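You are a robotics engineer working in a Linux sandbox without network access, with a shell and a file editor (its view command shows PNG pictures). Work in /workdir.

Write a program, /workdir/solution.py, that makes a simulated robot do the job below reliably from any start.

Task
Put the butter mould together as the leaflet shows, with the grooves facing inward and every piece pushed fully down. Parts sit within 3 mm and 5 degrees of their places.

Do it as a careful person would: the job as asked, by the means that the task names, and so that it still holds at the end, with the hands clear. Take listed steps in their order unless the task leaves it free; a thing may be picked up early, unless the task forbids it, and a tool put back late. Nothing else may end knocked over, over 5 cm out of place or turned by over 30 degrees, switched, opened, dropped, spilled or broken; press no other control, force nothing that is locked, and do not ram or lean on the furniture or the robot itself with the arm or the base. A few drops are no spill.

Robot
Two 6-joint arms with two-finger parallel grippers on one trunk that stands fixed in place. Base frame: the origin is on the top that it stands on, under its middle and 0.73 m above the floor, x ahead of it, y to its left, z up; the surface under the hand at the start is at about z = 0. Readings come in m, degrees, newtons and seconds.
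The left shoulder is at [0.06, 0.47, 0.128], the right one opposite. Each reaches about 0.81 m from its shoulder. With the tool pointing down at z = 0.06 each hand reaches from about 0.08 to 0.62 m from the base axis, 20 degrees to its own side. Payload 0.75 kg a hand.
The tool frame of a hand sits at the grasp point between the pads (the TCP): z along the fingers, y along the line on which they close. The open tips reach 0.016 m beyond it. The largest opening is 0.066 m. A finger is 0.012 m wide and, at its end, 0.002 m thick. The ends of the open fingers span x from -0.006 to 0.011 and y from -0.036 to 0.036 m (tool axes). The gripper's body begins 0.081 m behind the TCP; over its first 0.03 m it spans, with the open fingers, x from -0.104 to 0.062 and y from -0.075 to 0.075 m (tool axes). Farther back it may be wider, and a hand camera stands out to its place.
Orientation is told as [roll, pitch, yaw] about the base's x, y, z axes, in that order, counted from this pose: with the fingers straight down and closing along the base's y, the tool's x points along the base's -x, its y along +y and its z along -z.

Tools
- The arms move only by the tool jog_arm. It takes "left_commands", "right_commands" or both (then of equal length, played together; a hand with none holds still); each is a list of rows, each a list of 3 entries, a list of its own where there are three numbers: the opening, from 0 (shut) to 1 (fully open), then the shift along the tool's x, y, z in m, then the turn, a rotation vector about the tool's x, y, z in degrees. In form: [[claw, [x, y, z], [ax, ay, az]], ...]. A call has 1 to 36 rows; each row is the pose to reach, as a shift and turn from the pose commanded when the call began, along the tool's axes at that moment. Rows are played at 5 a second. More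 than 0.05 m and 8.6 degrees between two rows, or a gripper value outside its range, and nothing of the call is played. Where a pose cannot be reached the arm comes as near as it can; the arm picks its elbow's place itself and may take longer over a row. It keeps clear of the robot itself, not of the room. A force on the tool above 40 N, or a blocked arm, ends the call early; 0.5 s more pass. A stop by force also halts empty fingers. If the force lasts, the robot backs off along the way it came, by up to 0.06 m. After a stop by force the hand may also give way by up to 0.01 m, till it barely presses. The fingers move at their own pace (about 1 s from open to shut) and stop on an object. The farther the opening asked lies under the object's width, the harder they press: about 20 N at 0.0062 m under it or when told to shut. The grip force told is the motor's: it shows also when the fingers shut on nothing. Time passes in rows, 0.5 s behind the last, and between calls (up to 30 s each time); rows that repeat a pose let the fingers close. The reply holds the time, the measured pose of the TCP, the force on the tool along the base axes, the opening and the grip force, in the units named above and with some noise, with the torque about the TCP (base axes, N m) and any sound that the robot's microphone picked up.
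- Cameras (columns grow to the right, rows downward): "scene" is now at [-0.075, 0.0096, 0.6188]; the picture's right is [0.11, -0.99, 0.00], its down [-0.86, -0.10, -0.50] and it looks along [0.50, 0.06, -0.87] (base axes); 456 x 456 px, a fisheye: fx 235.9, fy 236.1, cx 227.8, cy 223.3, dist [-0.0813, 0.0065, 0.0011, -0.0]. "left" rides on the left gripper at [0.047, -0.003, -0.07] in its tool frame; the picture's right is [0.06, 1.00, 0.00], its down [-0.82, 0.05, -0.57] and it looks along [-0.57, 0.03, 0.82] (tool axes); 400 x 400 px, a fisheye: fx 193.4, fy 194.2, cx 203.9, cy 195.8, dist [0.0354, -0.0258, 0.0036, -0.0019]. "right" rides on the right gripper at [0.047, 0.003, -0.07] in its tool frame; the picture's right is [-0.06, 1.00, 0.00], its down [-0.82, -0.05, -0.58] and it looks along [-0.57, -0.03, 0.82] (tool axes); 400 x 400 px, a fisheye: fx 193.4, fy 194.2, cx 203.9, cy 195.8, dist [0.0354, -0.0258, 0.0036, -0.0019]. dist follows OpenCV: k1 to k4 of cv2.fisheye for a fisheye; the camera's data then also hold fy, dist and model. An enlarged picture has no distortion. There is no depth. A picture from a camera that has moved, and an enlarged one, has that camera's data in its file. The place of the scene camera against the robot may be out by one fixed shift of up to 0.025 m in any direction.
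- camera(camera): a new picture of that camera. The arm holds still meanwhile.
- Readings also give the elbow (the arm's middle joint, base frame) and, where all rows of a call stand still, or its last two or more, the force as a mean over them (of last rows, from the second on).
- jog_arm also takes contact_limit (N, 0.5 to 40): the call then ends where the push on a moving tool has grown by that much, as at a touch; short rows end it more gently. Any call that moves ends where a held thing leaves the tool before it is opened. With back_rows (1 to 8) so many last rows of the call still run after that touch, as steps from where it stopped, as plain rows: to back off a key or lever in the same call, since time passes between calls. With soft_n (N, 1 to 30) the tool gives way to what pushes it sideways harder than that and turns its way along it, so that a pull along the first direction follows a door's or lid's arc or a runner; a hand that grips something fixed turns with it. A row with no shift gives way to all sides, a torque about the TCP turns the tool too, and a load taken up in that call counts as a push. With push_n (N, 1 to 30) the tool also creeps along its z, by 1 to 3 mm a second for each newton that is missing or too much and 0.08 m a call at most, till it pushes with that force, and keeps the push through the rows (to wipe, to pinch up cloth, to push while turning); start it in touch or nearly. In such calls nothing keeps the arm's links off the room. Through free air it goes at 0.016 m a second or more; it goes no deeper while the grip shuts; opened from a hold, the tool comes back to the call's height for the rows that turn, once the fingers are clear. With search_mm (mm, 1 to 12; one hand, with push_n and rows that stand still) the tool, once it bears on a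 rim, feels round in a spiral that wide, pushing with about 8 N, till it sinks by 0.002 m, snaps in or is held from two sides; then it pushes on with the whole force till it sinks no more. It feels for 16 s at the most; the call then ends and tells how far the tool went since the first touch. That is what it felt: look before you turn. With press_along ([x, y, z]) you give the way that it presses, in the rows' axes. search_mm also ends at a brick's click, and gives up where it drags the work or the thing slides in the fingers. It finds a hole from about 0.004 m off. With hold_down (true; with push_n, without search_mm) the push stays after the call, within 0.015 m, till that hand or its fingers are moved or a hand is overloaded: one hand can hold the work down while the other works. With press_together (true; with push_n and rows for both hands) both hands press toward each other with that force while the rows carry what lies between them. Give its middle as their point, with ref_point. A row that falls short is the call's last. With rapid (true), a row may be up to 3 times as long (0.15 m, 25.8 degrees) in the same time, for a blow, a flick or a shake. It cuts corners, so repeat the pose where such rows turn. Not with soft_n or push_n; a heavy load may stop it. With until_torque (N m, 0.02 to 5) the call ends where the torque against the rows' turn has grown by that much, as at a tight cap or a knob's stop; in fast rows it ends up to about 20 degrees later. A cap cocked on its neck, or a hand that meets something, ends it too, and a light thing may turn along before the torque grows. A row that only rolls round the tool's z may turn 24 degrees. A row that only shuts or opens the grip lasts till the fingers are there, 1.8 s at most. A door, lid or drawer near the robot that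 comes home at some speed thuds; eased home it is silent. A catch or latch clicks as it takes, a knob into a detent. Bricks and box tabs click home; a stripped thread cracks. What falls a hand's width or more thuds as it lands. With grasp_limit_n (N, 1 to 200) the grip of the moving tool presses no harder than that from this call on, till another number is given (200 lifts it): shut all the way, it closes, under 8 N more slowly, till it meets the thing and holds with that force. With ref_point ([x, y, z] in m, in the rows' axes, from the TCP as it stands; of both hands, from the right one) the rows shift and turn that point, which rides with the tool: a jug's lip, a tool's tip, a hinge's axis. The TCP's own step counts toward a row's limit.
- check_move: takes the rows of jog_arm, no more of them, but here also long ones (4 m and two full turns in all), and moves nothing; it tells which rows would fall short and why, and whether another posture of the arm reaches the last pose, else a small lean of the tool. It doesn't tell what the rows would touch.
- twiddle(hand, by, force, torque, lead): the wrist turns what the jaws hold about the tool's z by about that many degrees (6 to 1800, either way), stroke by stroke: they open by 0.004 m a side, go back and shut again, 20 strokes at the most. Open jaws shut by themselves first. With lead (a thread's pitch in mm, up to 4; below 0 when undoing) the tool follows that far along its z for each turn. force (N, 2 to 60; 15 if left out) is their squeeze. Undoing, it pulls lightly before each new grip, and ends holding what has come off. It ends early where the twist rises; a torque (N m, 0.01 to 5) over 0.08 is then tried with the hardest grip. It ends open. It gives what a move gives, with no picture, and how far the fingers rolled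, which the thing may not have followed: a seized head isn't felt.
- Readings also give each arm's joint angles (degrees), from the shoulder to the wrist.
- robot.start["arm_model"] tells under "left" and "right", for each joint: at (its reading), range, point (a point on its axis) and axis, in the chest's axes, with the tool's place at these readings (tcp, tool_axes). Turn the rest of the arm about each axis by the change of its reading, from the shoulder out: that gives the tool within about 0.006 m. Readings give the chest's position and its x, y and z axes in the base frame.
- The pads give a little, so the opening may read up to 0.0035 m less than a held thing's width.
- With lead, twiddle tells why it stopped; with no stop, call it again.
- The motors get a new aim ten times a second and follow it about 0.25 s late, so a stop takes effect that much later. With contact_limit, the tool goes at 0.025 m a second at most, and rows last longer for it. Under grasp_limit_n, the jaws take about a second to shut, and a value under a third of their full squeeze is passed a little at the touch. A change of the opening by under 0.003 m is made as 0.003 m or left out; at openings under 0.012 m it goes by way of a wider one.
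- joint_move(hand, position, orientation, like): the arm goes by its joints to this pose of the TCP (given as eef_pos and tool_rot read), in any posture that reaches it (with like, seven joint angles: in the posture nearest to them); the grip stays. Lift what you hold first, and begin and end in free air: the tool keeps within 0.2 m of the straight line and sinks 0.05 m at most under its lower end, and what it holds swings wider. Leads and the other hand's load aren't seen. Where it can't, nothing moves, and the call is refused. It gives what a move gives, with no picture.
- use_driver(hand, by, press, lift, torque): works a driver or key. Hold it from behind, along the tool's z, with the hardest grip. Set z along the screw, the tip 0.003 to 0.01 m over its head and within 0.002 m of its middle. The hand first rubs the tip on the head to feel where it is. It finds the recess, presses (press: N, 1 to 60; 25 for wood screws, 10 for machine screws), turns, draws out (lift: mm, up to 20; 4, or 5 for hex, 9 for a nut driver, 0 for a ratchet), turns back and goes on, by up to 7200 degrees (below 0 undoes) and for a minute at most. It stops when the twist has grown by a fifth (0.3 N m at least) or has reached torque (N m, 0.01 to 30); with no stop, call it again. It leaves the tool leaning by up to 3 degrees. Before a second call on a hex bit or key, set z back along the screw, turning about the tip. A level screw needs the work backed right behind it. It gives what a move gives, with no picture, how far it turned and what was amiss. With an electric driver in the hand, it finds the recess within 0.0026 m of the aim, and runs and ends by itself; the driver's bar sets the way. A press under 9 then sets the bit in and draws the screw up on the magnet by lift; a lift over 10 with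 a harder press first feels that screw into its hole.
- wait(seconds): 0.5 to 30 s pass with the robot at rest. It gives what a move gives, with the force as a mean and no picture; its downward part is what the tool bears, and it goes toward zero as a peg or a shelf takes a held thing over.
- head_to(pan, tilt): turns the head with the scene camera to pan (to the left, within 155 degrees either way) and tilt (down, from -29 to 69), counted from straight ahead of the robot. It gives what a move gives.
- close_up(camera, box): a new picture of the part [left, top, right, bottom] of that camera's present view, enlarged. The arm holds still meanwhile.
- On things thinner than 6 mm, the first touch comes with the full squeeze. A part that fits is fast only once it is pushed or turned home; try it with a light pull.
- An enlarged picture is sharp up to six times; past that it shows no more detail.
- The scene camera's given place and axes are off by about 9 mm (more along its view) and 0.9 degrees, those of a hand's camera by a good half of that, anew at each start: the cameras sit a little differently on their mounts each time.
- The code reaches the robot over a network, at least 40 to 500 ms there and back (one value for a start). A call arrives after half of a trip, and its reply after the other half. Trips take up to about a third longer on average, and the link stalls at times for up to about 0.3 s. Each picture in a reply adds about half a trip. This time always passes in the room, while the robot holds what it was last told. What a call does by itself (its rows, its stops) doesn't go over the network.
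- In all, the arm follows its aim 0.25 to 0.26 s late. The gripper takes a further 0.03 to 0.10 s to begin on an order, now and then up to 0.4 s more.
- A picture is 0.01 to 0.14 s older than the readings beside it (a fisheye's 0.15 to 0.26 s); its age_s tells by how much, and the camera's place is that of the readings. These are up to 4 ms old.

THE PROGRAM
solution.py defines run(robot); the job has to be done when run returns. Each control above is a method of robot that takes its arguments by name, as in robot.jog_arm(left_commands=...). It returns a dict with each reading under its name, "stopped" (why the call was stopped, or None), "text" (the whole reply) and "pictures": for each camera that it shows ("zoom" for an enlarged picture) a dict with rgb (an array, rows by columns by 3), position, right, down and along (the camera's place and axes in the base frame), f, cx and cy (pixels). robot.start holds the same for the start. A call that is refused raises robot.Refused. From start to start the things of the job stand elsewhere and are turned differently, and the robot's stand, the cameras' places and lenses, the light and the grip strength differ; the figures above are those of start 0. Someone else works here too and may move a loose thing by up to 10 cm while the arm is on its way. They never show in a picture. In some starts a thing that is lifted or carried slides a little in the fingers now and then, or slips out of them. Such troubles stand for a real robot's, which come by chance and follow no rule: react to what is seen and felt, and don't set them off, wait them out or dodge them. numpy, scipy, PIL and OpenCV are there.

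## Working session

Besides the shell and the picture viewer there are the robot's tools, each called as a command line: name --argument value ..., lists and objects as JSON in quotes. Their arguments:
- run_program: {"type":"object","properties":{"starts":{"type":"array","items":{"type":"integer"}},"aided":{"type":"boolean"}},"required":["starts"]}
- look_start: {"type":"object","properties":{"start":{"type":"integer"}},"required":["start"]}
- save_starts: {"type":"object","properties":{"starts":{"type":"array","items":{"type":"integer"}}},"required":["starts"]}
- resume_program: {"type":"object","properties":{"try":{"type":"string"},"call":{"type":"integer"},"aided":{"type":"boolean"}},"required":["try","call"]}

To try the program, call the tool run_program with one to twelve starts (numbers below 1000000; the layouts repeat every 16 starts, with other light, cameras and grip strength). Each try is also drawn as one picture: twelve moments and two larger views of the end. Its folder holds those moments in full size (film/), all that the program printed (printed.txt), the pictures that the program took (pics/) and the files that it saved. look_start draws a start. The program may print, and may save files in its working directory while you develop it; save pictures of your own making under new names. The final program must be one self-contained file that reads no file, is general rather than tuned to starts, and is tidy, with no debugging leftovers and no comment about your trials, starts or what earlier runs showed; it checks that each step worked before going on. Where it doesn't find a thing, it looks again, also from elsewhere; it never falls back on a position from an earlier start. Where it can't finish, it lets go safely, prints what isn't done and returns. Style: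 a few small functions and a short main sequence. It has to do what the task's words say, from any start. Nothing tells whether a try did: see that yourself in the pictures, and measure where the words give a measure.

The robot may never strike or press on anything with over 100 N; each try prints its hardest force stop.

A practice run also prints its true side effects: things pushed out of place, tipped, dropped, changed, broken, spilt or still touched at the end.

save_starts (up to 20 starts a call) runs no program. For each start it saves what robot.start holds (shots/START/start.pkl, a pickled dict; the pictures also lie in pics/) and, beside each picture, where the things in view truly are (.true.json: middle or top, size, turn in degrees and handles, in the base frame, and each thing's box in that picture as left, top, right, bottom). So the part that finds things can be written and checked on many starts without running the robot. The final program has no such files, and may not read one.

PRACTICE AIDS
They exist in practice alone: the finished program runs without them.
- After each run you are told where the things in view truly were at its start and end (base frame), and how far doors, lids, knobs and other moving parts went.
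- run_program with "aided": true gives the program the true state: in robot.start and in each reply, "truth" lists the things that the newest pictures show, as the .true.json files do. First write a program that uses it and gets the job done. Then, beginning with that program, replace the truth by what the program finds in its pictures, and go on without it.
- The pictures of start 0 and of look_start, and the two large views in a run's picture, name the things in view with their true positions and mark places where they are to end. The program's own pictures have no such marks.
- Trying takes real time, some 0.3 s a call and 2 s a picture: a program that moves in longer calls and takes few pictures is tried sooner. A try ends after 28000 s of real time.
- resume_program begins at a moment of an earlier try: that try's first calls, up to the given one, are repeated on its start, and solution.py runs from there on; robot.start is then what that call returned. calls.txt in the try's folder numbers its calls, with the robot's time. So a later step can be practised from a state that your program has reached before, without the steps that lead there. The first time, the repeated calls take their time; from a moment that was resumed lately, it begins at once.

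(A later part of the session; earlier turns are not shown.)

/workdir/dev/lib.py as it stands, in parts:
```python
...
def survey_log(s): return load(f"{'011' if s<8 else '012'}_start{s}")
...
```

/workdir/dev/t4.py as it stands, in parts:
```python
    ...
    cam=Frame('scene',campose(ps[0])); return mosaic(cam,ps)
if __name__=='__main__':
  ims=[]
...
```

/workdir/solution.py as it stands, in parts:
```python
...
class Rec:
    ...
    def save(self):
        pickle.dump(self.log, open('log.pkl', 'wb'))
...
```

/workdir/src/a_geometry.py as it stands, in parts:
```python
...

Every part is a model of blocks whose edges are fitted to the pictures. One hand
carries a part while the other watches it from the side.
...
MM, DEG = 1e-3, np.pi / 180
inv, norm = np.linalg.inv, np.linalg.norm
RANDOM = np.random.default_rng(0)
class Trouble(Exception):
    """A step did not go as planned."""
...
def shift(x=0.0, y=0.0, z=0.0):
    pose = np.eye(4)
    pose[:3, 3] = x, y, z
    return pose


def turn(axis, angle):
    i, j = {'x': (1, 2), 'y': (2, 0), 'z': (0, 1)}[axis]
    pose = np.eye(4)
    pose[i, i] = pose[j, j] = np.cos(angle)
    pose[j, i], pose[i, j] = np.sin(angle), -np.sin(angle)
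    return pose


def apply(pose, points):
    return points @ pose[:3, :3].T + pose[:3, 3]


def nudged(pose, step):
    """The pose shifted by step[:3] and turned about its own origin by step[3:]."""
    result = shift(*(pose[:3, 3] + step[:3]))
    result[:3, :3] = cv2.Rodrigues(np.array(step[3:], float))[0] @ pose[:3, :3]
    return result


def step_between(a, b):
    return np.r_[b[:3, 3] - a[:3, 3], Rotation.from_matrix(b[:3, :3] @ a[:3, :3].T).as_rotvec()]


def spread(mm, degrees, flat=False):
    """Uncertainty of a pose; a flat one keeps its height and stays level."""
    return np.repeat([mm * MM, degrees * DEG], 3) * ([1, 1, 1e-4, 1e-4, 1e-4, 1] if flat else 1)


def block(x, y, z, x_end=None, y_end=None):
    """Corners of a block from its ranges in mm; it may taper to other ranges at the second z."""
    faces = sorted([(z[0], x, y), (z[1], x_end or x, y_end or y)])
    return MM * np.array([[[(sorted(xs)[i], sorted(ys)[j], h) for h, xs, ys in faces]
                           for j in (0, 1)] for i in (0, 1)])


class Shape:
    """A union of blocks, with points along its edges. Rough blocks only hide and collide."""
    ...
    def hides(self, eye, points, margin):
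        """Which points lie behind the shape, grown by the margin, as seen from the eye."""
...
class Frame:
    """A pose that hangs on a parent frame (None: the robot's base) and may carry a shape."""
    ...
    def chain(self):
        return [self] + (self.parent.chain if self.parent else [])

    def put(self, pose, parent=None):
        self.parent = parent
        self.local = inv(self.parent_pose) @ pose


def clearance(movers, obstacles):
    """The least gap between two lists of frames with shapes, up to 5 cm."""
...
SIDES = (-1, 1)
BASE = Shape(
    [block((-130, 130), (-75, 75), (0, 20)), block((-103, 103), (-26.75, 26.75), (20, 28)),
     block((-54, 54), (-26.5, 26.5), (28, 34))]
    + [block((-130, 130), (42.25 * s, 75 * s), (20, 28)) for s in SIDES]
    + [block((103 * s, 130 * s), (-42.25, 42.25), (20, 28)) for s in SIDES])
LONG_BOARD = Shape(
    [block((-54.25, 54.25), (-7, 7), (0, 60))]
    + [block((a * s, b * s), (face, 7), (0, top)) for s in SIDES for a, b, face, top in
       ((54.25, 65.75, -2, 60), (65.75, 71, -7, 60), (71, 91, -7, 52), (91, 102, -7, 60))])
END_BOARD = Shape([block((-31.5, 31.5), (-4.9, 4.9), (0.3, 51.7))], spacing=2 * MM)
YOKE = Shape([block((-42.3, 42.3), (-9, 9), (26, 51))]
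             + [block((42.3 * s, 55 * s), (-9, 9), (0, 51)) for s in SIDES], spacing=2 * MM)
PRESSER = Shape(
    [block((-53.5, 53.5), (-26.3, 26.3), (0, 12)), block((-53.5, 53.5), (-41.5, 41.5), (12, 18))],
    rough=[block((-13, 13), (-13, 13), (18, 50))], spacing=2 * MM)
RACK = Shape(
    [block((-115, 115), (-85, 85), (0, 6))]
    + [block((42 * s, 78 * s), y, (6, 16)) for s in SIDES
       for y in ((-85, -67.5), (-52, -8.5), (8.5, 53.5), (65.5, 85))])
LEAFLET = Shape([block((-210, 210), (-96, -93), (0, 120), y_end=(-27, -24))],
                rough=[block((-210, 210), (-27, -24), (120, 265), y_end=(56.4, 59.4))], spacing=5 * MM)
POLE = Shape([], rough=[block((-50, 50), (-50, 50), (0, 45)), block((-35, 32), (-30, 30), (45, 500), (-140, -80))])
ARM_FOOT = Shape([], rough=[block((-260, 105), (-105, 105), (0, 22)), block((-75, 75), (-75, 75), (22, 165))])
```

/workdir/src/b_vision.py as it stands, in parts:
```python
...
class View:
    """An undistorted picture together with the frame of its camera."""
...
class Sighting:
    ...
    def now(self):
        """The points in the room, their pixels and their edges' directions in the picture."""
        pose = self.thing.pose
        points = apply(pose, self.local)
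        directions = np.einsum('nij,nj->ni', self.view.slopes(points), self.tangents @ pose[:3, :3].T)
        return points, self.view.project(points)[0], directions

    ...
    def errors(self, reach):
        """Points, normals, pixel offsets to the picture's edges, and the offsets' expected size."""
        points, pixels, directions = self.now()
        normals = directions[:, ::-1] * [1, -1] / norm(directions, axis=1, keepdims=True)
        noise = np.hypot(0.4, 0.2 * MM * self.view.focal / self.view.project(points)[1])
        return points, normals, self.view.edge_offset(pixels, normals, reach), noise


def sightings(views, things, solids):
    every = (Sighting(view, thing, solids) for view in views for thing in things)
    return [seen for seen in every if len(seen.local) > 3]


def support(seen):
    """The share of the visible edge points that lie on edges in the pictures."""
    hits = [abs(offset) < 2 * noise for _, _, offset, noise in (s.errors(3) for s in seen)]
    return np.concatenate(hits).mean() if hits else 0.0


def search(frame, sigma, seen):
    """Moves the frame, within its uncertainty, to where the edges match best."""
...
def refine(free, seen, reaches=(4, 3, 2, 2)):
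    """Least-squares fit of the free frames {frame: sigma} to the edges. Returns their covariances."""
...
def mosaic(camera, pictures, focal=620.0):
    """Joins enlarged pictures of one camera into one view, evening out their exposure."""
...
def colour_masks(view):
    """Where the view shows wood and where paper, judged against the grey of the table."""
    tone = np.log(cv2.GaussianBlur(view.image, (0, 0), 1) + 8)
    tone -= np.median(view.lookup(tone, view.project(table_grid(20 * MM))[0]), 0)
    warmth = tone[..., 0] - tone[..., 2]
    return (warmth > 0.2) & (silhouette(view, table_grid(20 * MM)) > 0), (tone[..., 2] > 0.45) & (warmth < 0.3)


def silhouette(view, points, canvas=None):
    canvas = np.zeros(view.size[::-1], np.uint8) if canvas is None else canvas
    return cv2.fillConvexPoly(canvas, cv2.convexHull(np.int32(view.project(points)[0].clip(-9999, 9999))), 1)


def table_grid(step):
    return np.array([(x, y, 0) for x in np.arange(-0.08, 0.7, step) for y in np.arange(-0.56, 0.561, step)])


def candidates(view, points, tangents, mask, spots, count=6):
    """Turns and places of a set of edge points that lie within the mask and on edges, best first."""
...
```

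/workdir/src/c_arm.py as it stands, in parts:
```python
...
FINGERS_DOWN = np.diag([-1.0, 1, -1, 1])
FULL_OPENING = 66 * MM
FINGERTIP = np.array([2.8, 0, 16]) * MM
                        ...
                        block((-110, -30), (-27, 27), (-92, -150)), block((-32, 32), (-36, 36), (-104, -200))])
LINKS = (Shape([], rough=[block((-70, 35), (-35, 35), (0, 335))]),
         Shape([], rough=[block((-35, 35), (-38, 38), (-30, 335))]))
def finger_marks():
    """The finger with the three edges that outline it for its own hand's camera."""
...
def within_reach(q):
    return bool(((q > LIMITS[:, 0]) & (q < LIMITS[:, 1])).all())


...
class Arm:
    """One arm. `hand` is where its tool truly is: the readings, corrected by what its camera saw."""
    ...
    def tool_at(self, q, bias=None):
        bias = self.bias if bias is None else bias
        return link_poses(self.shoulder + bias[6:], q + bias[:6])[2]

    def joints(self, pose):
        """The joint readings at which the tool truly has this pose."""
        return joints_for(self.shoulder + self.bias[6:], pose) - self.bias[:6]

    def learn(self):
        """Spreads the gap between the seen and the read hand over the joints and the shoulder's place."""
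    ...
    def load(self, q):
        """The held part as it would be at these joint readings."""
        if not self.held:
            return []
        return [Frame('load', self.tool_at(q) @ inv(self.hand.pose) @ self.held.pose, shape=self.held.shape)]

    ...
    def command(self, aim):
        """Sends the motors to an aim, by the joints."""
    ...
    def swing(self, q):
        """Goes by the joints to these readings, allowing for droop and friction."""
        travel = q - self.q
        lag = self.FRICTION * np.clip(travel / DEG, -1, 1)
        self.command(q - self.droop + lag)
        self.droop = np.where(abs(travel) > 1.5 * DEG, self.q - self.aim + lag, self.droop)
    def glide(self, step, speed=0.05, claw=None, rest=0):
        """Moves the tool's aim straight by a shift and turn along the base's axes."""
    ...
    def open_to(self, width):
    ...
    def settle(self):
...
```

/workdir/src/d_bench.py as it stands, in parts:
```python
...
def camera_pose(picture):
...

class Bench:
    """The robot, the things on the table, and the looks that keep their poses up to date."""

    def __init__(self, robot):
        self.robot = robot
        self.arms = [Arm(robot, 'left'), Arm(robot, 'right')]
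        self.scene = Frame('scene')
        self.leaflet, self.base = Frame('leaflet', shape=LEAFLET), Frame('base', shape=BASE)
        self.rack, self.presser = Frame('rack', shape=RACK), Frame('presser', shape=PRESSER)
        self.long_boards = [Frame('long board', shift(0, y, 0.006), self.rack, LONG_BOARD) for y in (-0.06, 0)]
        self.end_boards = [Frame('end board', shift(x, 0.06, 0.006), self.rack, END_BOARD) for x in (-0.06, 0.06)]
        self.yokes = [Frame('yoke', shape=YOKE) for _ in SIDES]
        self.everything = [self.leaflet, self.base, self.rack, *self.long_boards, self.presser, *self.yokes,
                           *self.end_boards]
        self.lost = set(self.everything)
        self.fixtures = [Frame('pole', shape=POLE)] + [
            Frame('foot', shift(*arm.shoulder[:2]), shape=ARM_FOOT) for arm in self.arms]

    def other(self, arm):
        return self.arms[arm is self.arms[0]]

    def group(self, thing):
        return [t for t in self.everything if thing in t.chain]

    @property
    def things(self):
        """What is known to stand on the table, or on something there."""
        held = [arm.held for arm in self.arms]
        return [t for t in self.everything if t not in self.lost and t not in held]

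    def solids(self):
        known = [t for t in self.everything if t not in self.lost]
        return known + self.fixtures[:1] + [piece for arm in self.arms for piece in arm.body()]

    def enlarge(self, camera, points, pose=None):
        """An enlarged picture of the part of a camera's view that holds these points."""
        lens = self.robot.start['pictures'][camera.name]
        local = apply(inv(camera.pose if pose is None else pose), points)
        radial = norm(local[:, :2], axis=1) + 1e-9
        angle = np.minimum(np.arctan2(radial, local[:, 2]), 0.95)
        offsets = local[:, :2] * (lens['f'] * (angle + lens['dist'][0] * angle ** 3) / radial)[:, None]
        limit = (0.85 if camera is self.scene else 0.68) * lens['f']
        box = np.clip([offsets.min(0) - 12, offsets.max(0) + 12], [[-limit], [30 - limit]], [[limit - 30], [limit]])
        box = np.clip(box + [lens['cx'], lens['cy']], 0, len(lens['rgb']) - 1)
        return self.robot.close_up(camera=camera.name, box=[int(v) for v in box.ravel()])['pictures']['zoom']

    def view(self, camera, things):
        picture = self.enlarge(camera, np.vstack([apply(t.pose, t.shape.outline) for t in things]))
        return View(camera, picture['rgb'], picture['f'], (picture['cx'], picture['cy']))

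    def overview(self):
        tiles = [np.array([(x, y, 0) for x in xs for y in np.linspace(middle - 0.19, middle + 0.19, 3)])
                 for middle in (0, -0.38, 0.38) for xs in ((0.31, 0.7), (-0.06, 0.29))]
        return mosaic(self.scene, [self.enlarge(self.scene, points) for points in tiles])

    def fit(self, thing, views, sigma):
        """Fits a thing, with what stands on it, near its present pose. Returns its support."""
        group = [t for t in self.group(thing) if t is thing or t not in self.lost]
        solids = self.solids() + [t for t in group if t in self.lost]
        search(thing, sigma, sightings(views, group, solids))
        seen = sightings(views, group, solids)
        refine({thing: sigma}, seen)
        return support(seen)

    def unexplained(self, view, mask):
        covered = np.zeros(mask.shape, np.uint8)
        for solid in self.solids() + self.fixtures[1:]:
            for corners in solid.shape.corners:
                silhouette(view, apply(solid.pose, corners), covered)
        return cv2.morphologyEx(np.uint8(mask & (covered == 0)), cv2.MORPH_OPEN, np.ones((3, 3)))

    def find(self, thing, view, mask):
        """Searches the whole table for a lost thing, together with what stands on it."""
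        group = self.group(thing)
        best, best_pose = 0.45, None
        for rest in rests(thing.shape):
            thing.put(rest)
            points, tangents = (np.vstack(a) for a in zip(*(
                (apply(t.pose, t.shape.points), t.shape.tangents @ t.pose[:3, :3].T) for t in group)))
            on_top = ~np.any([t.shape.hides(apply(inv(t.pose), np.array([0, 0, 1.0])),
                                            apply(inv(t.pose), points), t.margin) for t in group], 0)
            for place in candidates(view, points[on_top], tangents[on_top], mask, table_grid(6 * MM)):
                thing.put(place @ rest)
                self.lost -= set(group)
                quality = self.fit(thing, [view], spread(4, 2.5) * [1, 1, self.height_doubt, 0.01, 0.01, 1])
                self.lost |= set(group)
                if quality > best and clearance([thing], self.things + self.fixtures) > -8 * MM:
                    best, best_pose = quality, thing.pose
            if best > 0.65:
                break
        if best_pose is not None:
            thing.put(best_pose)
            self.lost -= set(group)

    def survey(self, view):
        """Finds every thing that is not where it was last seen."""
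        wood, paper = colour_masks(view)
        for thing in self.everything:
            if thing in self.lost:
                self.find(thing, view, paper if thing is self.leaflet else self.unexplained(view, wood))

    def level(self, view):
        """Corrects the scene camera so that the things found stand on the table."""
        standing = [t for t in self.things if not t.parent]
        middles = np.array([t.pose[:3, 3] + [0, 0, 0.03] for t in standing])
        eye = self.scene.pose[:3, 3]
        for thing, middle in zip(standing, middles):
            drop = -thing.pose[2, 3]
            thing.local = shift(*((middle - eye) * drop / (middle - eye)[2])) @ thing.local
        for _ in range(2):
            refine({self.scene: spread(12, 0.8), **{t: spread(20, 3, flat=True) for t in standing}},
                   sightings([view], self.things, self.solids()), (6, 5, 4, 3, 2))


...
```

View /tmp/a.png

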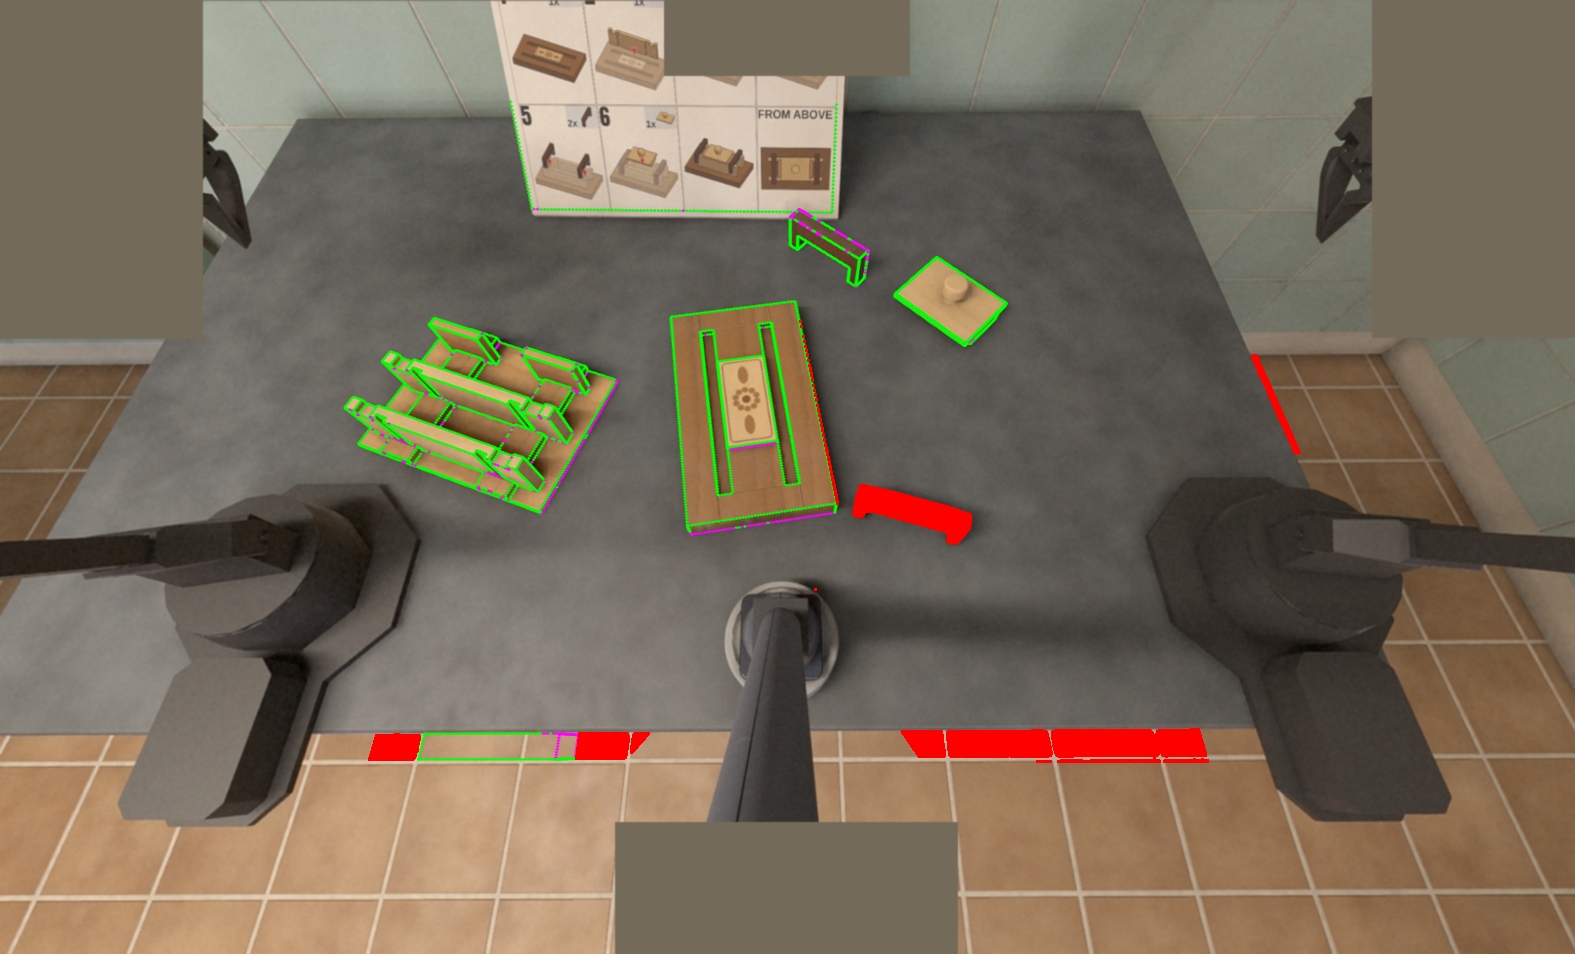

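```bash
cd /workdir/src; python - <<'E'
s=open('b_vision.py').read()
s=s.replace("""    return (warmth > 0.2) & (silhouette(view, table_grid(20 * MM)) > 0), (tone[..., 2] > 0.45) & (warmth < 0.3)
""","""    labels = cv2.connectedComponents(cv2.dilate(np.uint8(warmth > 0.2), np.ones((7, 7))))[1]
    on_table = np.bincount(labels.ravel(), silhouette(view, table_grid(20 * MM)).ravel()) / np.bincount(labels.ravel())
    return (warmth > 0.2) & (on_table[labels] > 0.6), (tone[..., 2] > 0.45) & (warmth < 0.3)
""").replace("np.arange(-0.08, 0.7, step)","np.arange(-0.04, 0.7, step)")
open('b_vision.py','w').write(s)
s=open('a_geometry.py').read()
s+="TABLE = Shape([], rough=[block((-100, 800), (-700, 700), (-60, 0))])\n"
open('a_geometry.py','w').write(s)
s=open('c_arm.py').read()
s=s.replace("block((-70, 35), (-35, 35), (0, 335))","block((-60, 35), (-35, 35), (150, 335))")
s+='''
    def arrive(self, pose, badness):
        """Comes down to a pose, again and again till the joints stop close enough to it."""
        q = self.joints(pose)
        away = self.joints(shift(z=12 * MM) @ pose) - q
        away = np.where(away < -0.02 * DEG, -1, 1) * np.maximum(abs(away), 2 * self.FRICTION + 0.5 * DEG)
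        aim = q - self.droop - self.FRICTION * np.sign(away)
        for attempt in range(6):
            self.command(aim + away)
            self.command(aim)
            self.droop = self.q - aim - self.FRICTION * np.sign(away)
            print('   arrive', attempt, (step_between(pose, self.hand.pose) / spread(1, 1)).round(2), round(badness(), 2))
            if badness() < 1 + 0.15 * attempt:
                return
            aim = aim + (q - self.q) / (1 + 0.4 * attempt)
'''
open('c_arm.py','w').write(s)
E
python - <<'E'
s=open('/workdir/src/d_bench.py').read()
s=s[:s.index("class Bench:")]+'''class Bench:
    """The robot, the things on the table, and the looks that keep their poses up to date."""

    def __init__(self, robot):
        self.robot = robot
        self.arms = [Arm(robot, 'left'), Arm(robot, 'right')]
        self.scene, self.levelled = Frame('scene'), False
        self.leaflet, self.base = Frame('leaflet', shape=LEAFLET), Frame('base', shape=BASE)
        self.rack, self.presser = Frame('rack', shape=RACK), Frame('presser', shape=PRESSER)
        self.long_boards = [Frame('long board', shift(0, y, 0.006), self.rack, LONG_BOARD) for y in (-0.06, 0)]
        self.end_boards = [Frame('end board', shift(x, 0.06, 0.006), self.rack, END_BOARD) for x in (-0.06, 0.06)]
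        self.yokes = [Frame('yoke', shape=YOKE) for _ in SIDES]
        self.everything = [self.leaflet, self.base, self.rack, *self.long_boards, self.presser, *self.yokes,
                           *self.end_boards]
        self.lost = set(self.everything)
        self.fixtures = [Frame('pole', shape=POLE)] + [
            Frame('foot', shift(*arm.shoulder[:2]), shape=ARM_FOOT) for arm in self.arms]

    def other(self, arm):
        return self.arms[arm is self.arms[0]]

    def group(self, thing):
        """The thing and what stands on it."""
        return [t for t in self.everything if thing in t.chain]

    @property
    def things(self):
        """What is known to stand on the table, or on something there."""
        held = [arm.held for arm in self.arms]
        return [t for t in self.everything if t not in self.lost and t not in held]

    def solids(self):
        known = [t for t in self.everything if t not in self.lost]
        return known + self.fixtures[:1] + [piece for arm in self.arms for piece in arm.body()]

    def seen(self, views, things):
        return sightings(views, things, self.solids())

    def enlarge(self, camera, points):
        """An enlarged picture of the part of a camera's view that holds these points."""
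        lens = self.robot.start['pictures'][camera.name]
        local = apply(inv(camera.pose), points)
        radial = norm(local[:, :2], axis=1) + 1e-9
        angle = np.minimum(np.arctan2(radial, local[:, 2]), 0.95)
        offsets = local[:, :2] * (lens['f'] * (angle + lens['dist'][0] * angle ** 3) / radial)[:, None]
        limit = (0.85 if camera is self.scene else 0.66) * lens['f']
        box = np.clip([offsets.min(0) - 12, offsets.max(0) + 12], [[-limit], [30 - limit]], [[limit - 30], [limit]])
        box = np.clip(box + [lens['cx'], lens['cy']], 0, len(lens['rgb']) - 1)
        return self.robot.close_up(camera=camera.name, box=[int(v) for v in box.ravel()])['pictures']['zoom']

    def view(self, camera, things):
        picture = self.enlarge(camera, np.vstack([apply(t.pose, t.shape.outline) for t in things]))
        return View(camera, picture['rgb'], picture['f'], (picture['cx'], picture['cy']))

    def overview(self):
        tiles = [np.array([(x, y, 0) for x in xs for y in np.linspace(middle - 0.19, middle + 0.19, 3)])
                 for middle in (0, -0.38, 0.38) for xs in ((0.31, 0.7), (-0.04, 0.29))]
        return mosaic(self.scene, [self.enlarge(self.scene, points) for points in tiles])

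    def fit(self, frame, sigma, views, things=None):
        """Moves a frame so that things (at first its own) match the views. Returns their support."""
        things = things or [t for t in self.group(frame) if t not in self.lost]
        search(frame, sigma, self.seen(views, things))
        seen = self.seen(views, things)
        refine({frame: sigma}, seen)
        return support(seen)

    def unexplained(self, view, mask):
        covered = np.zeros(mask.shape, np.uint8)
        for solid in self.solids() + self.fixtures[1:]:
            for corners in solid.shape.corners:
                silhouette(view, apply(solid.pose, corners), covered)
        return cv2.morphologyEx(np.uint8(mask & (covered == 0)), cv2.MORPH_OPEN, np.ones((3, 3)))

    def find(self, thing, view, mask):
        """Searches the whole table for a lost thing, together with what stands on it."""
        group = self.group(thing)
        sigma = spread(4, 2.5, flat=True) + [0, 0, 0 if self.levelled else 12 * MM, 0, 0, 0]
        best, best_pose = 0.45, None
        for rest in rests(thing.shape):
            thing.put(rest)
            points = np.vstack([apply(t.pose, t.shape.points) for t in group])
            tangents = np.vstack([t.shape.tangents @ t.pose[:3, :3].T for t in group])
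            on_top = ~np.any([t.shape.hides(apply(inv(t.pose), np.array([0, 0, 1.0])),
                                            apply(inv(t.pose), points), t.margin) for t in group], 0)
            for place in candidates(view, points[on_top], tangents[on_top], mask, table_grid(6 * MM)):
                thing.put(place @ rest)
                self.lost -= set(group)
                quality = self.fit(thing, sigma, [view])
                self.lost |= set(group)
                if quality > best and clearance([thing], self.things + self.fixtures) > -12 * MM:
                    best, best_pose = quality, thing.pose
            if best > 0.65:
                break
        if best_pose is not None:
            thing.put(best_pose)
            self.lost -= set(group)

    def level(self, view):
        """Corrects the scene camera so that the things found stand on the table."""
        standing = [t for t in self.things if not t.parent]
        for thing in standing:
            ray = thing.pose[:3, 3] - self.scene.pose[:3, 3]
            thing.local = shift(*(-ray * thing.pose[2, 3] / ray[2])) @ thing.local
        for _ in range(2):
            refine({self.scene: spread(12, 0.8), **{t: spread(20, 3, flat=True) for t in standing}},
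                   self.seen([view], set(self.things) - {self.leaflet}), (6, 5, 4, 3, 2))
            for thing in standing:
                self.fit(thing, spread(5, 1.5, flat=True), [view])
        self.levelled = True

    def survey(self):
        """Checks every thing in the scene camera and searches for those that are not in their places."""
        view = self.overview()
        for thing in self.things:
            before = thing.local
            if thing not in self.lost and self.fit(thing, spread(2, 1.5, flat=True), [view]) < 0.45:
                thing.local = before
                self.lost |= set(self.group(thing))
        wood, paper = colour_masks(view)
        for thing in self.everything:
            if thing in self.lost:
                self.find(thing, view, paper if thing is self.leaflet else self.unexplained(view, wood))
        if not self.levelled:
            self.level(view)

    def calibrate(self, arm):
        """Finds where a hand and its camera truly are, from its half-open fingers over the base."""
        fingers = arm.fingers(arm.hand, arm.opening, finger_marks())
        view = self.view(arm.camera, fingers)
        search(arm.camera, spread(4.5, 0.4), sightings([view], fingers, []))
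        seen = sightings([view], fingers, [])
        refine({arm.camera: spread(5, 0.4)}, seen)
        marks = support(seen)
        view = self.view(arm.camera, [self.base])
        self.fit(arm.hand, spread(12, 3.5), [view], self.things)
        return min(marks, self.fit(arm.hand, spread(5, 1.5), [view], self.things))

    def look(self, arms, target, scene=False):
        """Fits the hands, and what they hold, to the target and its surroundings."""
        for arm in arms:
            arm.settle()
        around = self.group(target.chain[-1])
        loads = [arm.held for arm in arms if arm.held]
        views = [self.view(arm.camera, around + loads) for arm in arms]
        standing = around if loads and target is self.base else [t for t in self.things if t is not self.leaflet]
        free = {t: spread(0.4, 0.3, flat=True) for t in standing if t is not target.chain[-1]}
        for arm, view in zip(arms, views):
            if arm.held:
                self.fit(arm.grip, GRIP_DOUBT, [view], [arm.held])
                free[arm.grip] = GRIP_DOUBT / 2
            self.fit(arm.hand, spread(3, 1.2), [view], standing)
            free[arm.hand] = spread(2, 1)
        if scene:
            views.append(self.view(self.scene, around + loads))
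            eye = Frame('scene', None, self.scene)
            views[-1].camera = eye
            self.fit(eye, spread(1.5, 0.15), views[-1:], standing)
            free[eye] = spread(1.5, 0.15)
        for arm in arms:
            if arm.held:
                self.fit(arm.grip, GRIP_DOUBT / 2, views, [arm.held])
        seen = self.seen(views, standing + loads)
        self.covariance, self.free = refine(free, seen), free
        for arm in arms:
            arm.learn()
        return seen


GRIP_DOUBT = np.array([3 * MM, 0.8 * MM, 3 * MM, 2 * DEG, 4 * DEG, 1.2 * DEG])


def rests(shape):
    return [np.eye(4)]
'''
open('/workdir/src/d_bench.py','w').write(s)
E
cat > e_plan.py <<'E'


# ---------------------------------------------------------------- planning

GRIP_DEPTH = {LONG_BOARD: 26 * MM, END_BOARD: 20 * MM, YOKE: 13 * MM, PRESSER: 13 * MM}
GRIP_WIDTH = {LONG_BOARD: 14 * MM, END_BOARD: 10 * MM, YOKE: 18 * MM, PRESSER: 26 * MM}
TABLE_TOP = Frame('table', shape=TABLE)


def grasps(shape):
    """Tool poses, in the part's frame, that pinch it from above; the least tilted come first."""
    return [shift(z=shape.high[2] - GRIP_DEPTH[shape]) @ turn('z', spin * DEG) @ turn('y', tilt * DEG)
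            @ FINGERS_DOWN @ shift(*-FINGERTIP)
            for tilt in (0, -10, 10, -20, 20, -30, 30, -40, 40)
            for spin in range(0, 360, 30 if shape is PRESSER else 180)]


def reach_cost(arm, tool, rise):
    """How awkward it is to have the tool at a pose and straight above it."""
    low, high = (arm.joints(shift(z=z) @ tool) for z in (0, rise))
    if not (within_reach(low) and within_reach(high)) or high[2] < 18 * DEG or abs(high - low).max() > 50 * DEG:
        return np.inf
    return ((np.arccos(np.clip(-tool[2, 2], -1, 1)) / (30 * DEG)) ** 2 + (25 * DEG / high[2]) ** 2
            + max(0, abs(low[5]) / DEG - 155) / 5 + max(0, 25 - abs(low[4]) / DEG) / 5)


def fits(bench, arm, part, tool, rise):
    """Whether the arm can come down to a tool pose without touching anything but the part."""
    others = [t for t in bench.things if t is not part] + bench.fixtures + [TABLE_TOP]
    for z in (0, rise):
        body = arm.body(arm.joints(shift(z=z) @ tool), GRIP_WIDTH[part.shape] + 14 * MM)
        if clearance(body[:3], others) < 10 * MM or clearance(body[3:], others) < 2 * MM:
            return False
    return True


def carries(arms, part, source, targets, holds):
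    """Ways (cost, arm, grasp, target) to take a part from a pose to one of the (pose, rise) targets."""
    ways = []
    for arm, grasp in itertools.product(arms, holds):
        first = 0 if source is None else reach_cost(arm, source @ grasp, 0.04)
        if first < np.inf:
            ways += [(first / 2 + reach_cost(arm, pose @ grasp, rise), arm, grasp, (pose, rise))
                     for pose, rise in targets]
    return sorted((way for way in ways if way[0] < np.inf), key=lambda way: way[0])


def best_carry(bench, part, source, targets, holder=None):
    arms, holds = ([holder], [inv(part.pose) @ holder.hand.pose]) if holder else (bench.arms, grasps(part.shape))
    for way in carries(arms, part, source, targets, holds)[:12]:
        _, arm, grasp, (pose, rise) = way
        if fits(bench, arm, part, pose @ grasp, rise) and (holder or fits(bench, arm, part, source @ grasp, 0.04)):
            return way
    return None


def plan(bench, part, seats, holder=None):
    """The next carry for a part: to one of its seats, or to a free spot from where a seat is in reach."""
    source = None if holder else part.pose
    direct = best_carry(bench, part, source, seats, holder)
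    if direct and direct[0] < 4:
        return direct
    others = [t for t in bench.things if t is not part] + bench.fixtures
    spots = [shift(x, y) @ turn('z', yaw * DEG) for x in np.arange(0.1, 0.5, 0.04)
             for y in np.arange(-0.32, 0.33, 0.04) for yaw in range(0, 360, 30)]
    options = [(direct[0] - 2, direct)] if direct else []
    for index in RANDOM.permutation(len(spots)):
        spot = spots[index]
        if clearance([Frame('spot', spot, shape=part.shape)], others) > 18 * MM:
            first = best_carry(bench, part, source, [(spot, 0.04)], holder)
            second = first and best_carry(bench, part, spot, seats)
            if second:
                options.append((first[0] + second[0], first))
        if len(options) > 12:
            break
    if not options:
        raise Trouble(f'no way to bring the {part.name} to its place')
    return min(options, key=lambda option: option[0])[1]


def path_clearance(bench, arm, path, enough):
    obstacles = bench.things + bench.fixtures + [TABLE_TOP] + bench.other(arm).body()
    least = 0.05
    for a, b in zip(path, path[1:]):
        for q in np.linspace(a, b, 3 + int(norm((b - a) * [5, 5, 3, 2, 2.5, 1.2]) / 0.2)):
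            least = min(least, clearance(arm.body(q)[1:] + arm.load(q), obstacles))
            if least < enough:
                return least
    return least


def travel(bench, arm, goal):
    """Takes the arm to joint readings by the lowest way that keeps clear of everything."""
    ends = min(path_clearance(bench, arm, [q, q], -1) for q in (arm.q, goal))
    enough = min(22 * MM, ends - 2 * MM)
    lift = np.array([0, -1, 0, 0, 1, 0]) * DEG
    routes = [[]] + [[arm.q + k * lift, goal + k * lift] for k in (4, 8, 14, 22)]
    for k in np.repeat([6, 12, 20], 15):
        tuck = RANDOM.uniform([-25, -30, 0, 0, 0, -50], [25, 0, 35, 0, 0, 50]) * DEG
        tuck[4] = -tuck[1] - tuck[2]
        routes.append([arm.q + k * lift, (arm.q + goal) / 2 + k * lift + tuck, goal + k * lift])
    for route in routes:
        if all(map(within_reach, route)) and path_clearance(bench, arm, [arm.q, *route, goal], enough) >= enough:
            for q in route + [goal]:
                arm.swing(q)
            return
    raise Trouble(f'no free way for the {arm.name} arm')


def parked(arm):
    return arm.joints(shift(0.3, np.sign(arm.shoulder[1]) * 0.5, 0.24) @ FINGERS_DOWN)


def park(bench, arm):
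    if abs(arm.q - parked(arm)).max() > 6 * DEG:
        travel(bench, arm, parked(arm))


def viewpoint(arm, point, bearing, elevation, distance, above=20 * DEG):
    """Joint readings that put a point in the hand's picture, by an angle beyond its fingertips."""
    tool = turn('z', bearing) @ turn('y', elevation - 55 * DEG - above) @ FINGERS_DOWN
    ray = np.array([np.cos(bearing) * np.cos(elevation), np.sin(bearing) * np.cos(elevation), -np.sin(elevation)])
    tool[:3, 3] = point - distance * ray - apply(tool, arm.camera.local[:3, 3])
    return arm.joints(tool)


def watch(bench, arm, worker, tool, load):
    """Brings an arm to where it sees best a load that the other arm holds with its tool at this pose."""
    busy = worker.body(worker.joints(tool))
    obstacles = bench.things + bench.fixtures + [TABLE_TOP, load] + busy
    foot, options = load.pose[:3, 3], []
    for bearing, elevation, distance in itertools.product(range(0, 360, 15), (22, 32, 42), (0.23, 0.3, 0.38)):
        q = viewpoint(arm, foot, bearing * DEG, elevation * DEG, distance)
        if within_reach(q) and q[2] > 20 * DEG and abs(q[4]) > 12 * DEG and abs(q[3]) < 80 * DEG:
            eye = (arm.tool_at(q) @ arm.camera.local)[:3, 3]
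            slant = abs(np.sin(bearing * DEG - np.arctan2(load.pose[1, 0], load.pose[0, 0])))
            options.append(((0.5 + min(slant, 0.8)) * np.cos(elevation * DEG) / distance ** 0.7, q, eye))
    points = apply(load.pose, load.shape.outline)
    rated = []
    for merit, q, eye in options:
        hidden = np.any([t.shape.hides(apply(inv(t.pose), eye), apply(inv(t.pose), points), 0)
                         for t in bench.things + bench.fixtures[:1] + busy], 0)
        rated.append((merit * (1 - hidden.mean()) ** 2, q))
    for _, q in sorted(rated, key=lambda r: -r[0]):
        if clearance(arm.body(q), obstacles) > 28 * MM:
            try:
                travel(bench, arm, q)
                return True
            except Trouble as trouble:
                print(trouble)
    return False
E
cat > f_task.py <<'E'


# ---------------------------------------------------------------- the job

SEAT_HEIGHT = {LONG_BOARD: 20 * MM, END_BOARD: 28 * MM, YOKE: 46 * MM, PRESSER: 68 * MM}
ENTRY_HEIGHT = {LONG_BOARD: 34 * MM, END_BOARD: 80 * MM, YOKE: 80 * MM, PRESSER: 80 * MM}


def seats(bench, shape):
    """Poses in the base's frame where a part of this shape belongs, given what is in place."""
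    placed = [t.local for t in bench.group(bench.base) if t.shape is LONG_BOARD]
    if shape is LONG_BOARD:
        return [turn('z', yaw) @ shift(0, 34.6 * MM, SEAT_HEIGHT[shape]) for yaw in (0, np.pi)]
    poses = []
    for x in {END_BOARD: (-60 * MM, 60 * MM), YOKE: (-81 * MM, 81 * MM), PRESSER: (0,)}[shape]:
        a, b = (apply(board, np.array([x * np.sign(board[0, 0]), 0, 0])) for board in placed)
        middle, yaw = (a + b) / 2, np.arctan2(*(b - a)[1::-1])
        if shape is PRESSER:
            middle[0] = np.mean([t.local[0, 3] for t in bench.end_boards])
            yaw = np.mean([np.arctan(board[1, 0] / board[0, 0]) for board in placed])
        poses += [shift(*middle[:2], SEAT_HEIGHT[shape]) @ turn('z', yaw + flip) for flip in (0, np.pi)]
    return poses


def nearest_seat(bench, shape, pose):
    return min((bench.base.pose @ seat for seat in seats(bench, shape)),
               key=lambda seat: norm(step_between(seat, pose) / spread(1, 1)))


def misfit(part, pose):
    """How far the corners of a part's foot are from those of a pose, along that pose's axes."""
    corners = np.array([(x, y, 0) for x in (part.shape.low[0], part.shape.high[0])
                        for y in (part.shape.low[1], part.shape.high[1])])
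    return abs(apply(inv(pose) @ part.pose, corners) - corners).max(0)


def get_ready(bench):
    for arm in bench.arms:
        arm.swing(parked(arm))
    bench.robot.head_to(pan=0, tilt=60)
    bench.robot.wait(seconds=0.5)
    bench.scene.local = camera_pose(bench.robot.camera(camera='scene')['pictures']['scene'])
    bench.survey()
    offsets = []
    for arm in bench.arms:
        middle = bench.base.pose[:3, 3] + [0, 0, 0.03]
        bearing = np.arctan2(*(middle - arm.shoulder)[1::-1])
        arm.open_to(30 * MM)
        travel(bench, arm, viewpoint(arm, middle, bearing, 45 * DEG, 0.22, above=0))
        arm.settle()
        read = arm.hand.pose
        print('calibrate', bench.calibrate(arm), step_between(read, arm.hand.pose) / spread(1, 1))
        offsets.append(step_between(arm.hand.pose, read)[:2])
        arm.learn()
        arm.open_to(FULL_OPENING)
        park(bench, arm)
    offset = np.r_[np.mean(offsets, 0), 0]
    for frame in [bench.scene] + [t for t in bench.everything if not t.parent]:
        frame.local = shift(*offset) @ frame.local
    for arm in bench.arms:
        arm.bias[6:] += offset


def pick(bench, arm, part, grasp):
    width, depth = GRIP_WIDTH[part.shape], GRIP_DEPTH[part.shape]
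    park(bench, bench.other(arm))
    arm.open_to(width + 22 * MM)
    travel(bench, arm, arm.joints(shift(z=depth + 25 * MM) @ part.pose @ grasp))
    for rise in (depth + 7 * MM,) * 2:
        seen = bench.look([arm], part)
        above = shift(z=rise) @ part.pose @ grasp
        print('  pick', support([s for s in seen if s.thing is part]), step_between(above, arm.hand.pose) / spread(1, 1))
        if norm(step_between(above, arm.hand.pose) / spread(2, 1.5)) < 1:
            break
        arm.arrive(above, lambda: norm(step_between(above, arm.hand.pose) / spread(1.5, 1.2)))
    arm.glide(np.array([0, 0, -rise, 0, 0, 0]), speed=0.06)
    bench.look([arm], part)
    print('  at grasp', step_between(part.pose @ grasp, arm.hand.pose) / spread(1, 1))
    arm.open_to(0)
    print('  closed', arm.opening, arm.reply[arm.name + '_grip_force'], step_between(part.pose @ grasp, arm.hand.pose) / spread(1, 1))
    if abs(arm.opening - width) > 4.5 * MM:
        raise Trouble(f'missed the {part.name}')
    arm.grip.local = shift(*FINGERTIP)
    part.put(part.pose, arm.grip)
    arm.held = part
    arm.glide(np.array([0, 0, 0.04, 0, 0, 0]), speed=0.06)
    arm.settle()
    quality = bench.fit(arm.grip, GRIP_DOUBT, [bench.view(arm.camera, [part])], [part])
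    print('  lifted', quality, step_between(inv(grasp), inv(arm.hand.pose) @ part.pose) / spread(1, 1))


def let_go(bench, arm, parent):
    part = arm.held
    arm.open_to(arm.opening + 14 * MM)
    part.put(part.pose, parent)
    arm.held = None
    arm.glide(np.array([0, 0, GRIP_DEPTH[part.shape] + 25 * MM, 0, 0, 0]), speed=0.08)


def tool_for(arm, pose):
    """The tool pose that gives the held part this pose."""
    return pose @ inv(arm.held.pose) @ arm.hand.pose


def insert(bench, arm, seat):
    part, watcher = arm.held, bench.other(arm)
    rise = ENTRY_HEIGHT[part.shape] - SEAT_HEIGHT[part.shape]
    travel(bench, arm, arm.joints(tool_for(arm, shift(z=rise + 22 * MM) @ seat)))
    hover = shift(z=rise + 3 * MM) @ seat
    arms = [arm, watcher] if watch(bench, watcher, arm, tool_for(arm, hover), Frame('load', hover, shape=part.shape)) else [arm]
    for attempt in range(10):
        bench.look(arms, bench.base, scene=True)
        seat = nearest_seat(bench, part.shape, seat)
        hover = shift(z=rise + 3 * MM) @ seat
        print('  hover', step_between(np.eye(4), inv(hover) @ part.pose) / spread(1, 1), misfit(part, hover) / MM)

        def badness():
            return (misfit(part, hover) / [0.6 * MM, 0.6 * MM, 2 * MM]).max()
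        if badness() > 1.3:
            arm.arrive(tool_for(arm, hover), badness)
            continue
        while True:
            height = (part.pose - seat)[2, 3]
            drop = min(height + 4 * MM, 12 * MM)
            arm.glide(np.array([0, 0, -drop, 0, 0, 0]), speed=0.02)
            print('  down', step_between(np.eye(4), inv(seat) @ part.pose) / spread(1, 1), arm.reply[arm.name + '_force'])
            if height - (part.pose - seat)[2, 3] < drop - 3.5 * MM:
                break
        bench.look(arms, bench.base, scene=True)
        print('  seat', step_between(np.eye(4), inv(seat) @ part.pose) / spread(1, 1), misfit(part, seat) / MM)
        if misfit(part, seat)[2] < 2.5 * MM:
            let_go(bench, arm, bench.base)
            part.put(shift(z=(seat - part.pose)[2, 3]) @ nudged(part.pose, step_between(part.pose, seat) * [0, 0, 0, 1, 1, 0]), bench.base)
            bench.look(arms, bench.base, scene=True)
            bench.look(arms, bench.base, scene=True)
            print('  released', step_between(np.eye(4), inv(seat) @ part.pose) / spread(1, 1))
            return
        arm.glide(np.array([0, 0, (hover - part.pose)[2, 3] + 12 * MM, 0, 0, 0]))
    raise Trouble(f'the {part.name} does not go in')


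def set_down(bench, arm, spot):
    part = arm.held
    travel(bench, arm, arm.joints(tool_for(arm, shift(z=0.03) @ spot)))
    bench.look([arm], bench.base if False else min(bench.things[1:], key=lambda t: norm(t.pose[:3, 3] - spot[:3, 3])))
    hover = shift(z=8 * MM) @ spot
    arm.arrive(tool_for(arm, hover), lambda: (misfit(part, hover) / [4 * MM, 4 * MM, 2.5 * MM]).max())
    arm.glide(np.array([0, 0, -13 * MM, 0, 0, 0]), speed=0.03)
    let_go(bench, arm, None)
    part.put(spot)
    park(bench, arm)
    bench.survey()


def install(bench, parts):
    part = next(p for p in parts if p.parent is not bench.base)
    for _ in range(3):
        rise = ENTRY_HEIGHT[part.shape] - SEAT_HEIGHT[part.shape] + 22 * MM
        free = [(bench.base.pose @ seat, rise) for seat in seats(bench, part.shape)
                if all(norm(seat[:2, 3] - p.local[:2, 3]) > 0.02 for p in parts if p.parent is bench.base)]
        cost, arm, grasp, (pose, _) = plan(bench, part, free)
        print(part.name, arm.name, round(cost, 2), 'tilt', round(np.arccos(-grasp[2, 2]) / DEG), pose[:3, 3])
        pick(bench, arm, part, grasp)
        if pose[2, 3] > 0.01:
            insert(bench, arm, pose)
            for arm in (arm, bench.other(arm)):
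                park(bench, arm)
            return
        set_down(bench, arm, pose)


def run(robot):
    bench = Bench(robot)
    get_ready(bench)
    for parts in (bench.long_boards, bench.end_boards, bench.yokes, [bench.presser]):
        for _ in parts:
            install(bench, parts)
E
cat > z_debug.py <<'E'


# ================================================================ development wrapper
import pickle, time, traceback
from PIL import Image
np.set_printoptions(precision=2, suppress=True, linewidth=170)
class Rec:
    def __init__(self, robot):
        self.robot = robot; self.log = [('start', {}, robot.start, 0)]; self.start = robot.start; self.Refused = robot.Refused
    def __getattr__(self, name):
        def call(**kw):
            t = time.time()
            r = getattr(self.robot, name)(**kw)
            self.log.append((name, kw, r, time.time() - t))
            if r.get('stopped'): print('  [stopped]', len(self.log) - 1, r['stopped'], r['text'][:200])
            return r
        return call
def overlay(view, seen, size=500):
    scale = size / view.size[0]
    im = cv2.resize((255 * (np.clip(view.image, 0, 255) / 255) ** 0.75).astype(np.uint8), None, fx=scale, fy=scale, interpolation=cv2.INTER_CUBIC)
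    for s in seen:
        if s.view is not view: continue
        _, _, off, noise = s.errors(3)
        for q, o, n in zip(s.now()[1], off, noise):
            cv2.circle(im, tuple(np.round(((q + .5) * scale - .5) * 16).astype(int)), 12, (0, 255, 0) if abs(o) < 2 * n else (255, 0, 255), -1, cv2.LINE_AA, 4)
    return im
_look, _run, _survey = Bench.look, run, Bench.survey
def look(self, *a, **kw):
    seen = _look(self, *a, **kw); n = len(self.robot.log) - 1
    views = list(dict.fromkeys(s.view for s in seen))
    if views: Image.fromarray(np.hstack([overlay(v, seen) for v in views])).save(f'look_{n:03d}.jpg', quality=88)
    print(f'    look {n}:', ' | '.join(v.camera.name + ' ' + ' '.join('%s %d/%.2f' % (s.thing.name[0], len(s.local), support([s])) for s in seen if s.view is v) for v in views))
    return seen
Bench.look = look
def run(robot):
    rb = Rec(robot); t = time.time(); c = time.process_time()
    try:
        _run(rb)
    except Exception:
        print(traceback.format_exc())
    finally:
        print('real %.0f s, cpu %.0f s, calls %d' % (time.time() - t, time.process_time() - c, len(rb.log)))
        pickle.dump(rb.log, open('log.pkl', 'wb'))
E
cat > /workdir/dev/build.sh <<'E'
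#!/bin/bash
cd /workdir/src
if [ "$1" = final ]; then cat [a-y]_*.py > ../solution.py; else cat [a-z]_*.py > ../solution.py; fi
python -m py_compile ../solution.py && wc -l ../solution.py
E
chmod +x /workdir/dev/build.sh; /workdir/dev/build.sh
cd ../dev; cat > t9.py <<'E'
from lib import *
import time
class Fake:
    def __init__(s,log): s.start=log[0][2]
def bench_for(s):
    log=survey_log(s); b=Bench(Fake(log))
    for a in b.arms: a.read(log[3][2])
    ps=[log[j][2]['pictures']['zoom'] for j in (9,6,5,7,8,10)]
    b.scene.local=camera_pose(ps[0]); v=mosaic(b.scene,ps); b.overview=lambda: v
    b.survey(); return b
if __name__=='__main__':
  for s in range(16):
    b=bench_for(s); t=time.time(); out=[]
    for parts in (b.long_boards,b.end_boards,b.yokes,[b.presser]):
        for part in parts:
            o=''
            for k in range(3):
                rise = ENTRY_HEIGHT[part.shape] - SEAT_HEIGHT[part.shape] + 22 * MM
                free = [(b.base.pose @ seat, rise) for seat in seats(b, part.shape) if all(norm(seat[:2, 3] - p.local[:2, 3]) > 0.02 for p in parts if p.parent is b.base)]
                try: cost, arm, grasp, (pose, _) = plan(b, part, free)
                except Trouble as e: o+='FAIL'; part.put(free[0][0],b.base); break
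                o+='%s%d(%.1f)'%(arm.name[0].upper(),round(np.arccos(-grasp[2, 2]) / DEG),cost)
                part.put(pose,b.base if pose[2,3]>.01 else None)
                if part.parent: break
            out.append(o)
    print(s,[x.name for x in b.lost],' '.join(out),'%.1f'%(time.time()-t))
E
python t9.py
```

```text
1113 ../solution.py
0 [] L20(0.7)L0(0.1) L0(0.2) L0(0.2) L0(0.2) R10(0.4) R20(1.5) R10(0.6) 0.7
1 [] L0(0.1) L0(0.2) L0(0.1) L0(0.3) R0(0.3) R0(0.1)L10(0.5) R10(0.5) 0.8
2 [] L30(1.9) L30(2.3) L0(0.2)R0(0.1) R20(1.1) R0(0.1) R0(0.1) R0(0.1) 0.9
3 [] L30(1.6)L0(0.1) L0(0.2) L0(0.2) L0(0.3) R20(0.7)R0(0.3) L0(0.2) R20(1.0) 1.8
4 [] L10(0.4) L10(0.5) L0(0.3) R20(1.2) R0(0.1) R10(0.6) R0(0.2) 0.1
5 [] L10(0.4) L10(0.4) L0(0.2) L0(0.3)R0(0.2) R0(0.1) R30(1.6)R0(0.3) R0(0.1) 2.3
6 [] L10(0.4) L10(0.4) L0(0.2) L0(0.2)R0(0.1) R0(0.1) R10(0.5) R0(0.2) 0.6
7 [] L0(0.2) L10(0.4) L0(0.2) L20(1.2) L0(0.3) L20(2.0) R40(3.1) 0.1
8 [] L10(0.4) L10(0.6) L0(0.3) L0(0.1)R0(0.2) R0(0.1) R10(0.7) R0(0.2) 0.7
9 [] L20(0.7)L0(0.1) L0(0.2) L0(0.1) L0(0.3) L0(0.3) R20(1.2) R30(2.0) 0.8
10 [] L0(0.1) L0(0.2) L0(0.2) L0(0.2) R0(0.2) L10(0.6) R10(0.5) 0.1
11 [] L0(0.1) L0(0.2) L0(0.1) L0(0.2) L10(0.5) R20(1.0) R10(0.7) 0.1
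12 [] L0(0.1) L0(0.2) L0(0.1) L0(0.2) R10(0.4) R10(0.5) R10(0.5) 0.1
13 [] L0(0.2) L0(0.4) L0(0.2) L10(0.4) R0(0.3) R10(0.9) R10(0.4) 0.1
14 [] L10(0.5) L20(1.1) L10(0.5) L0(0.2)R0(0.2) FAIL R0(0.1) R0(0.2) 14.4
15 [] L10(0.7) L20(1.3) L10(0.6) L0(0.1)R10(0.4) R0(0.3) R0(0.3) R0(0.4) 0.6
```

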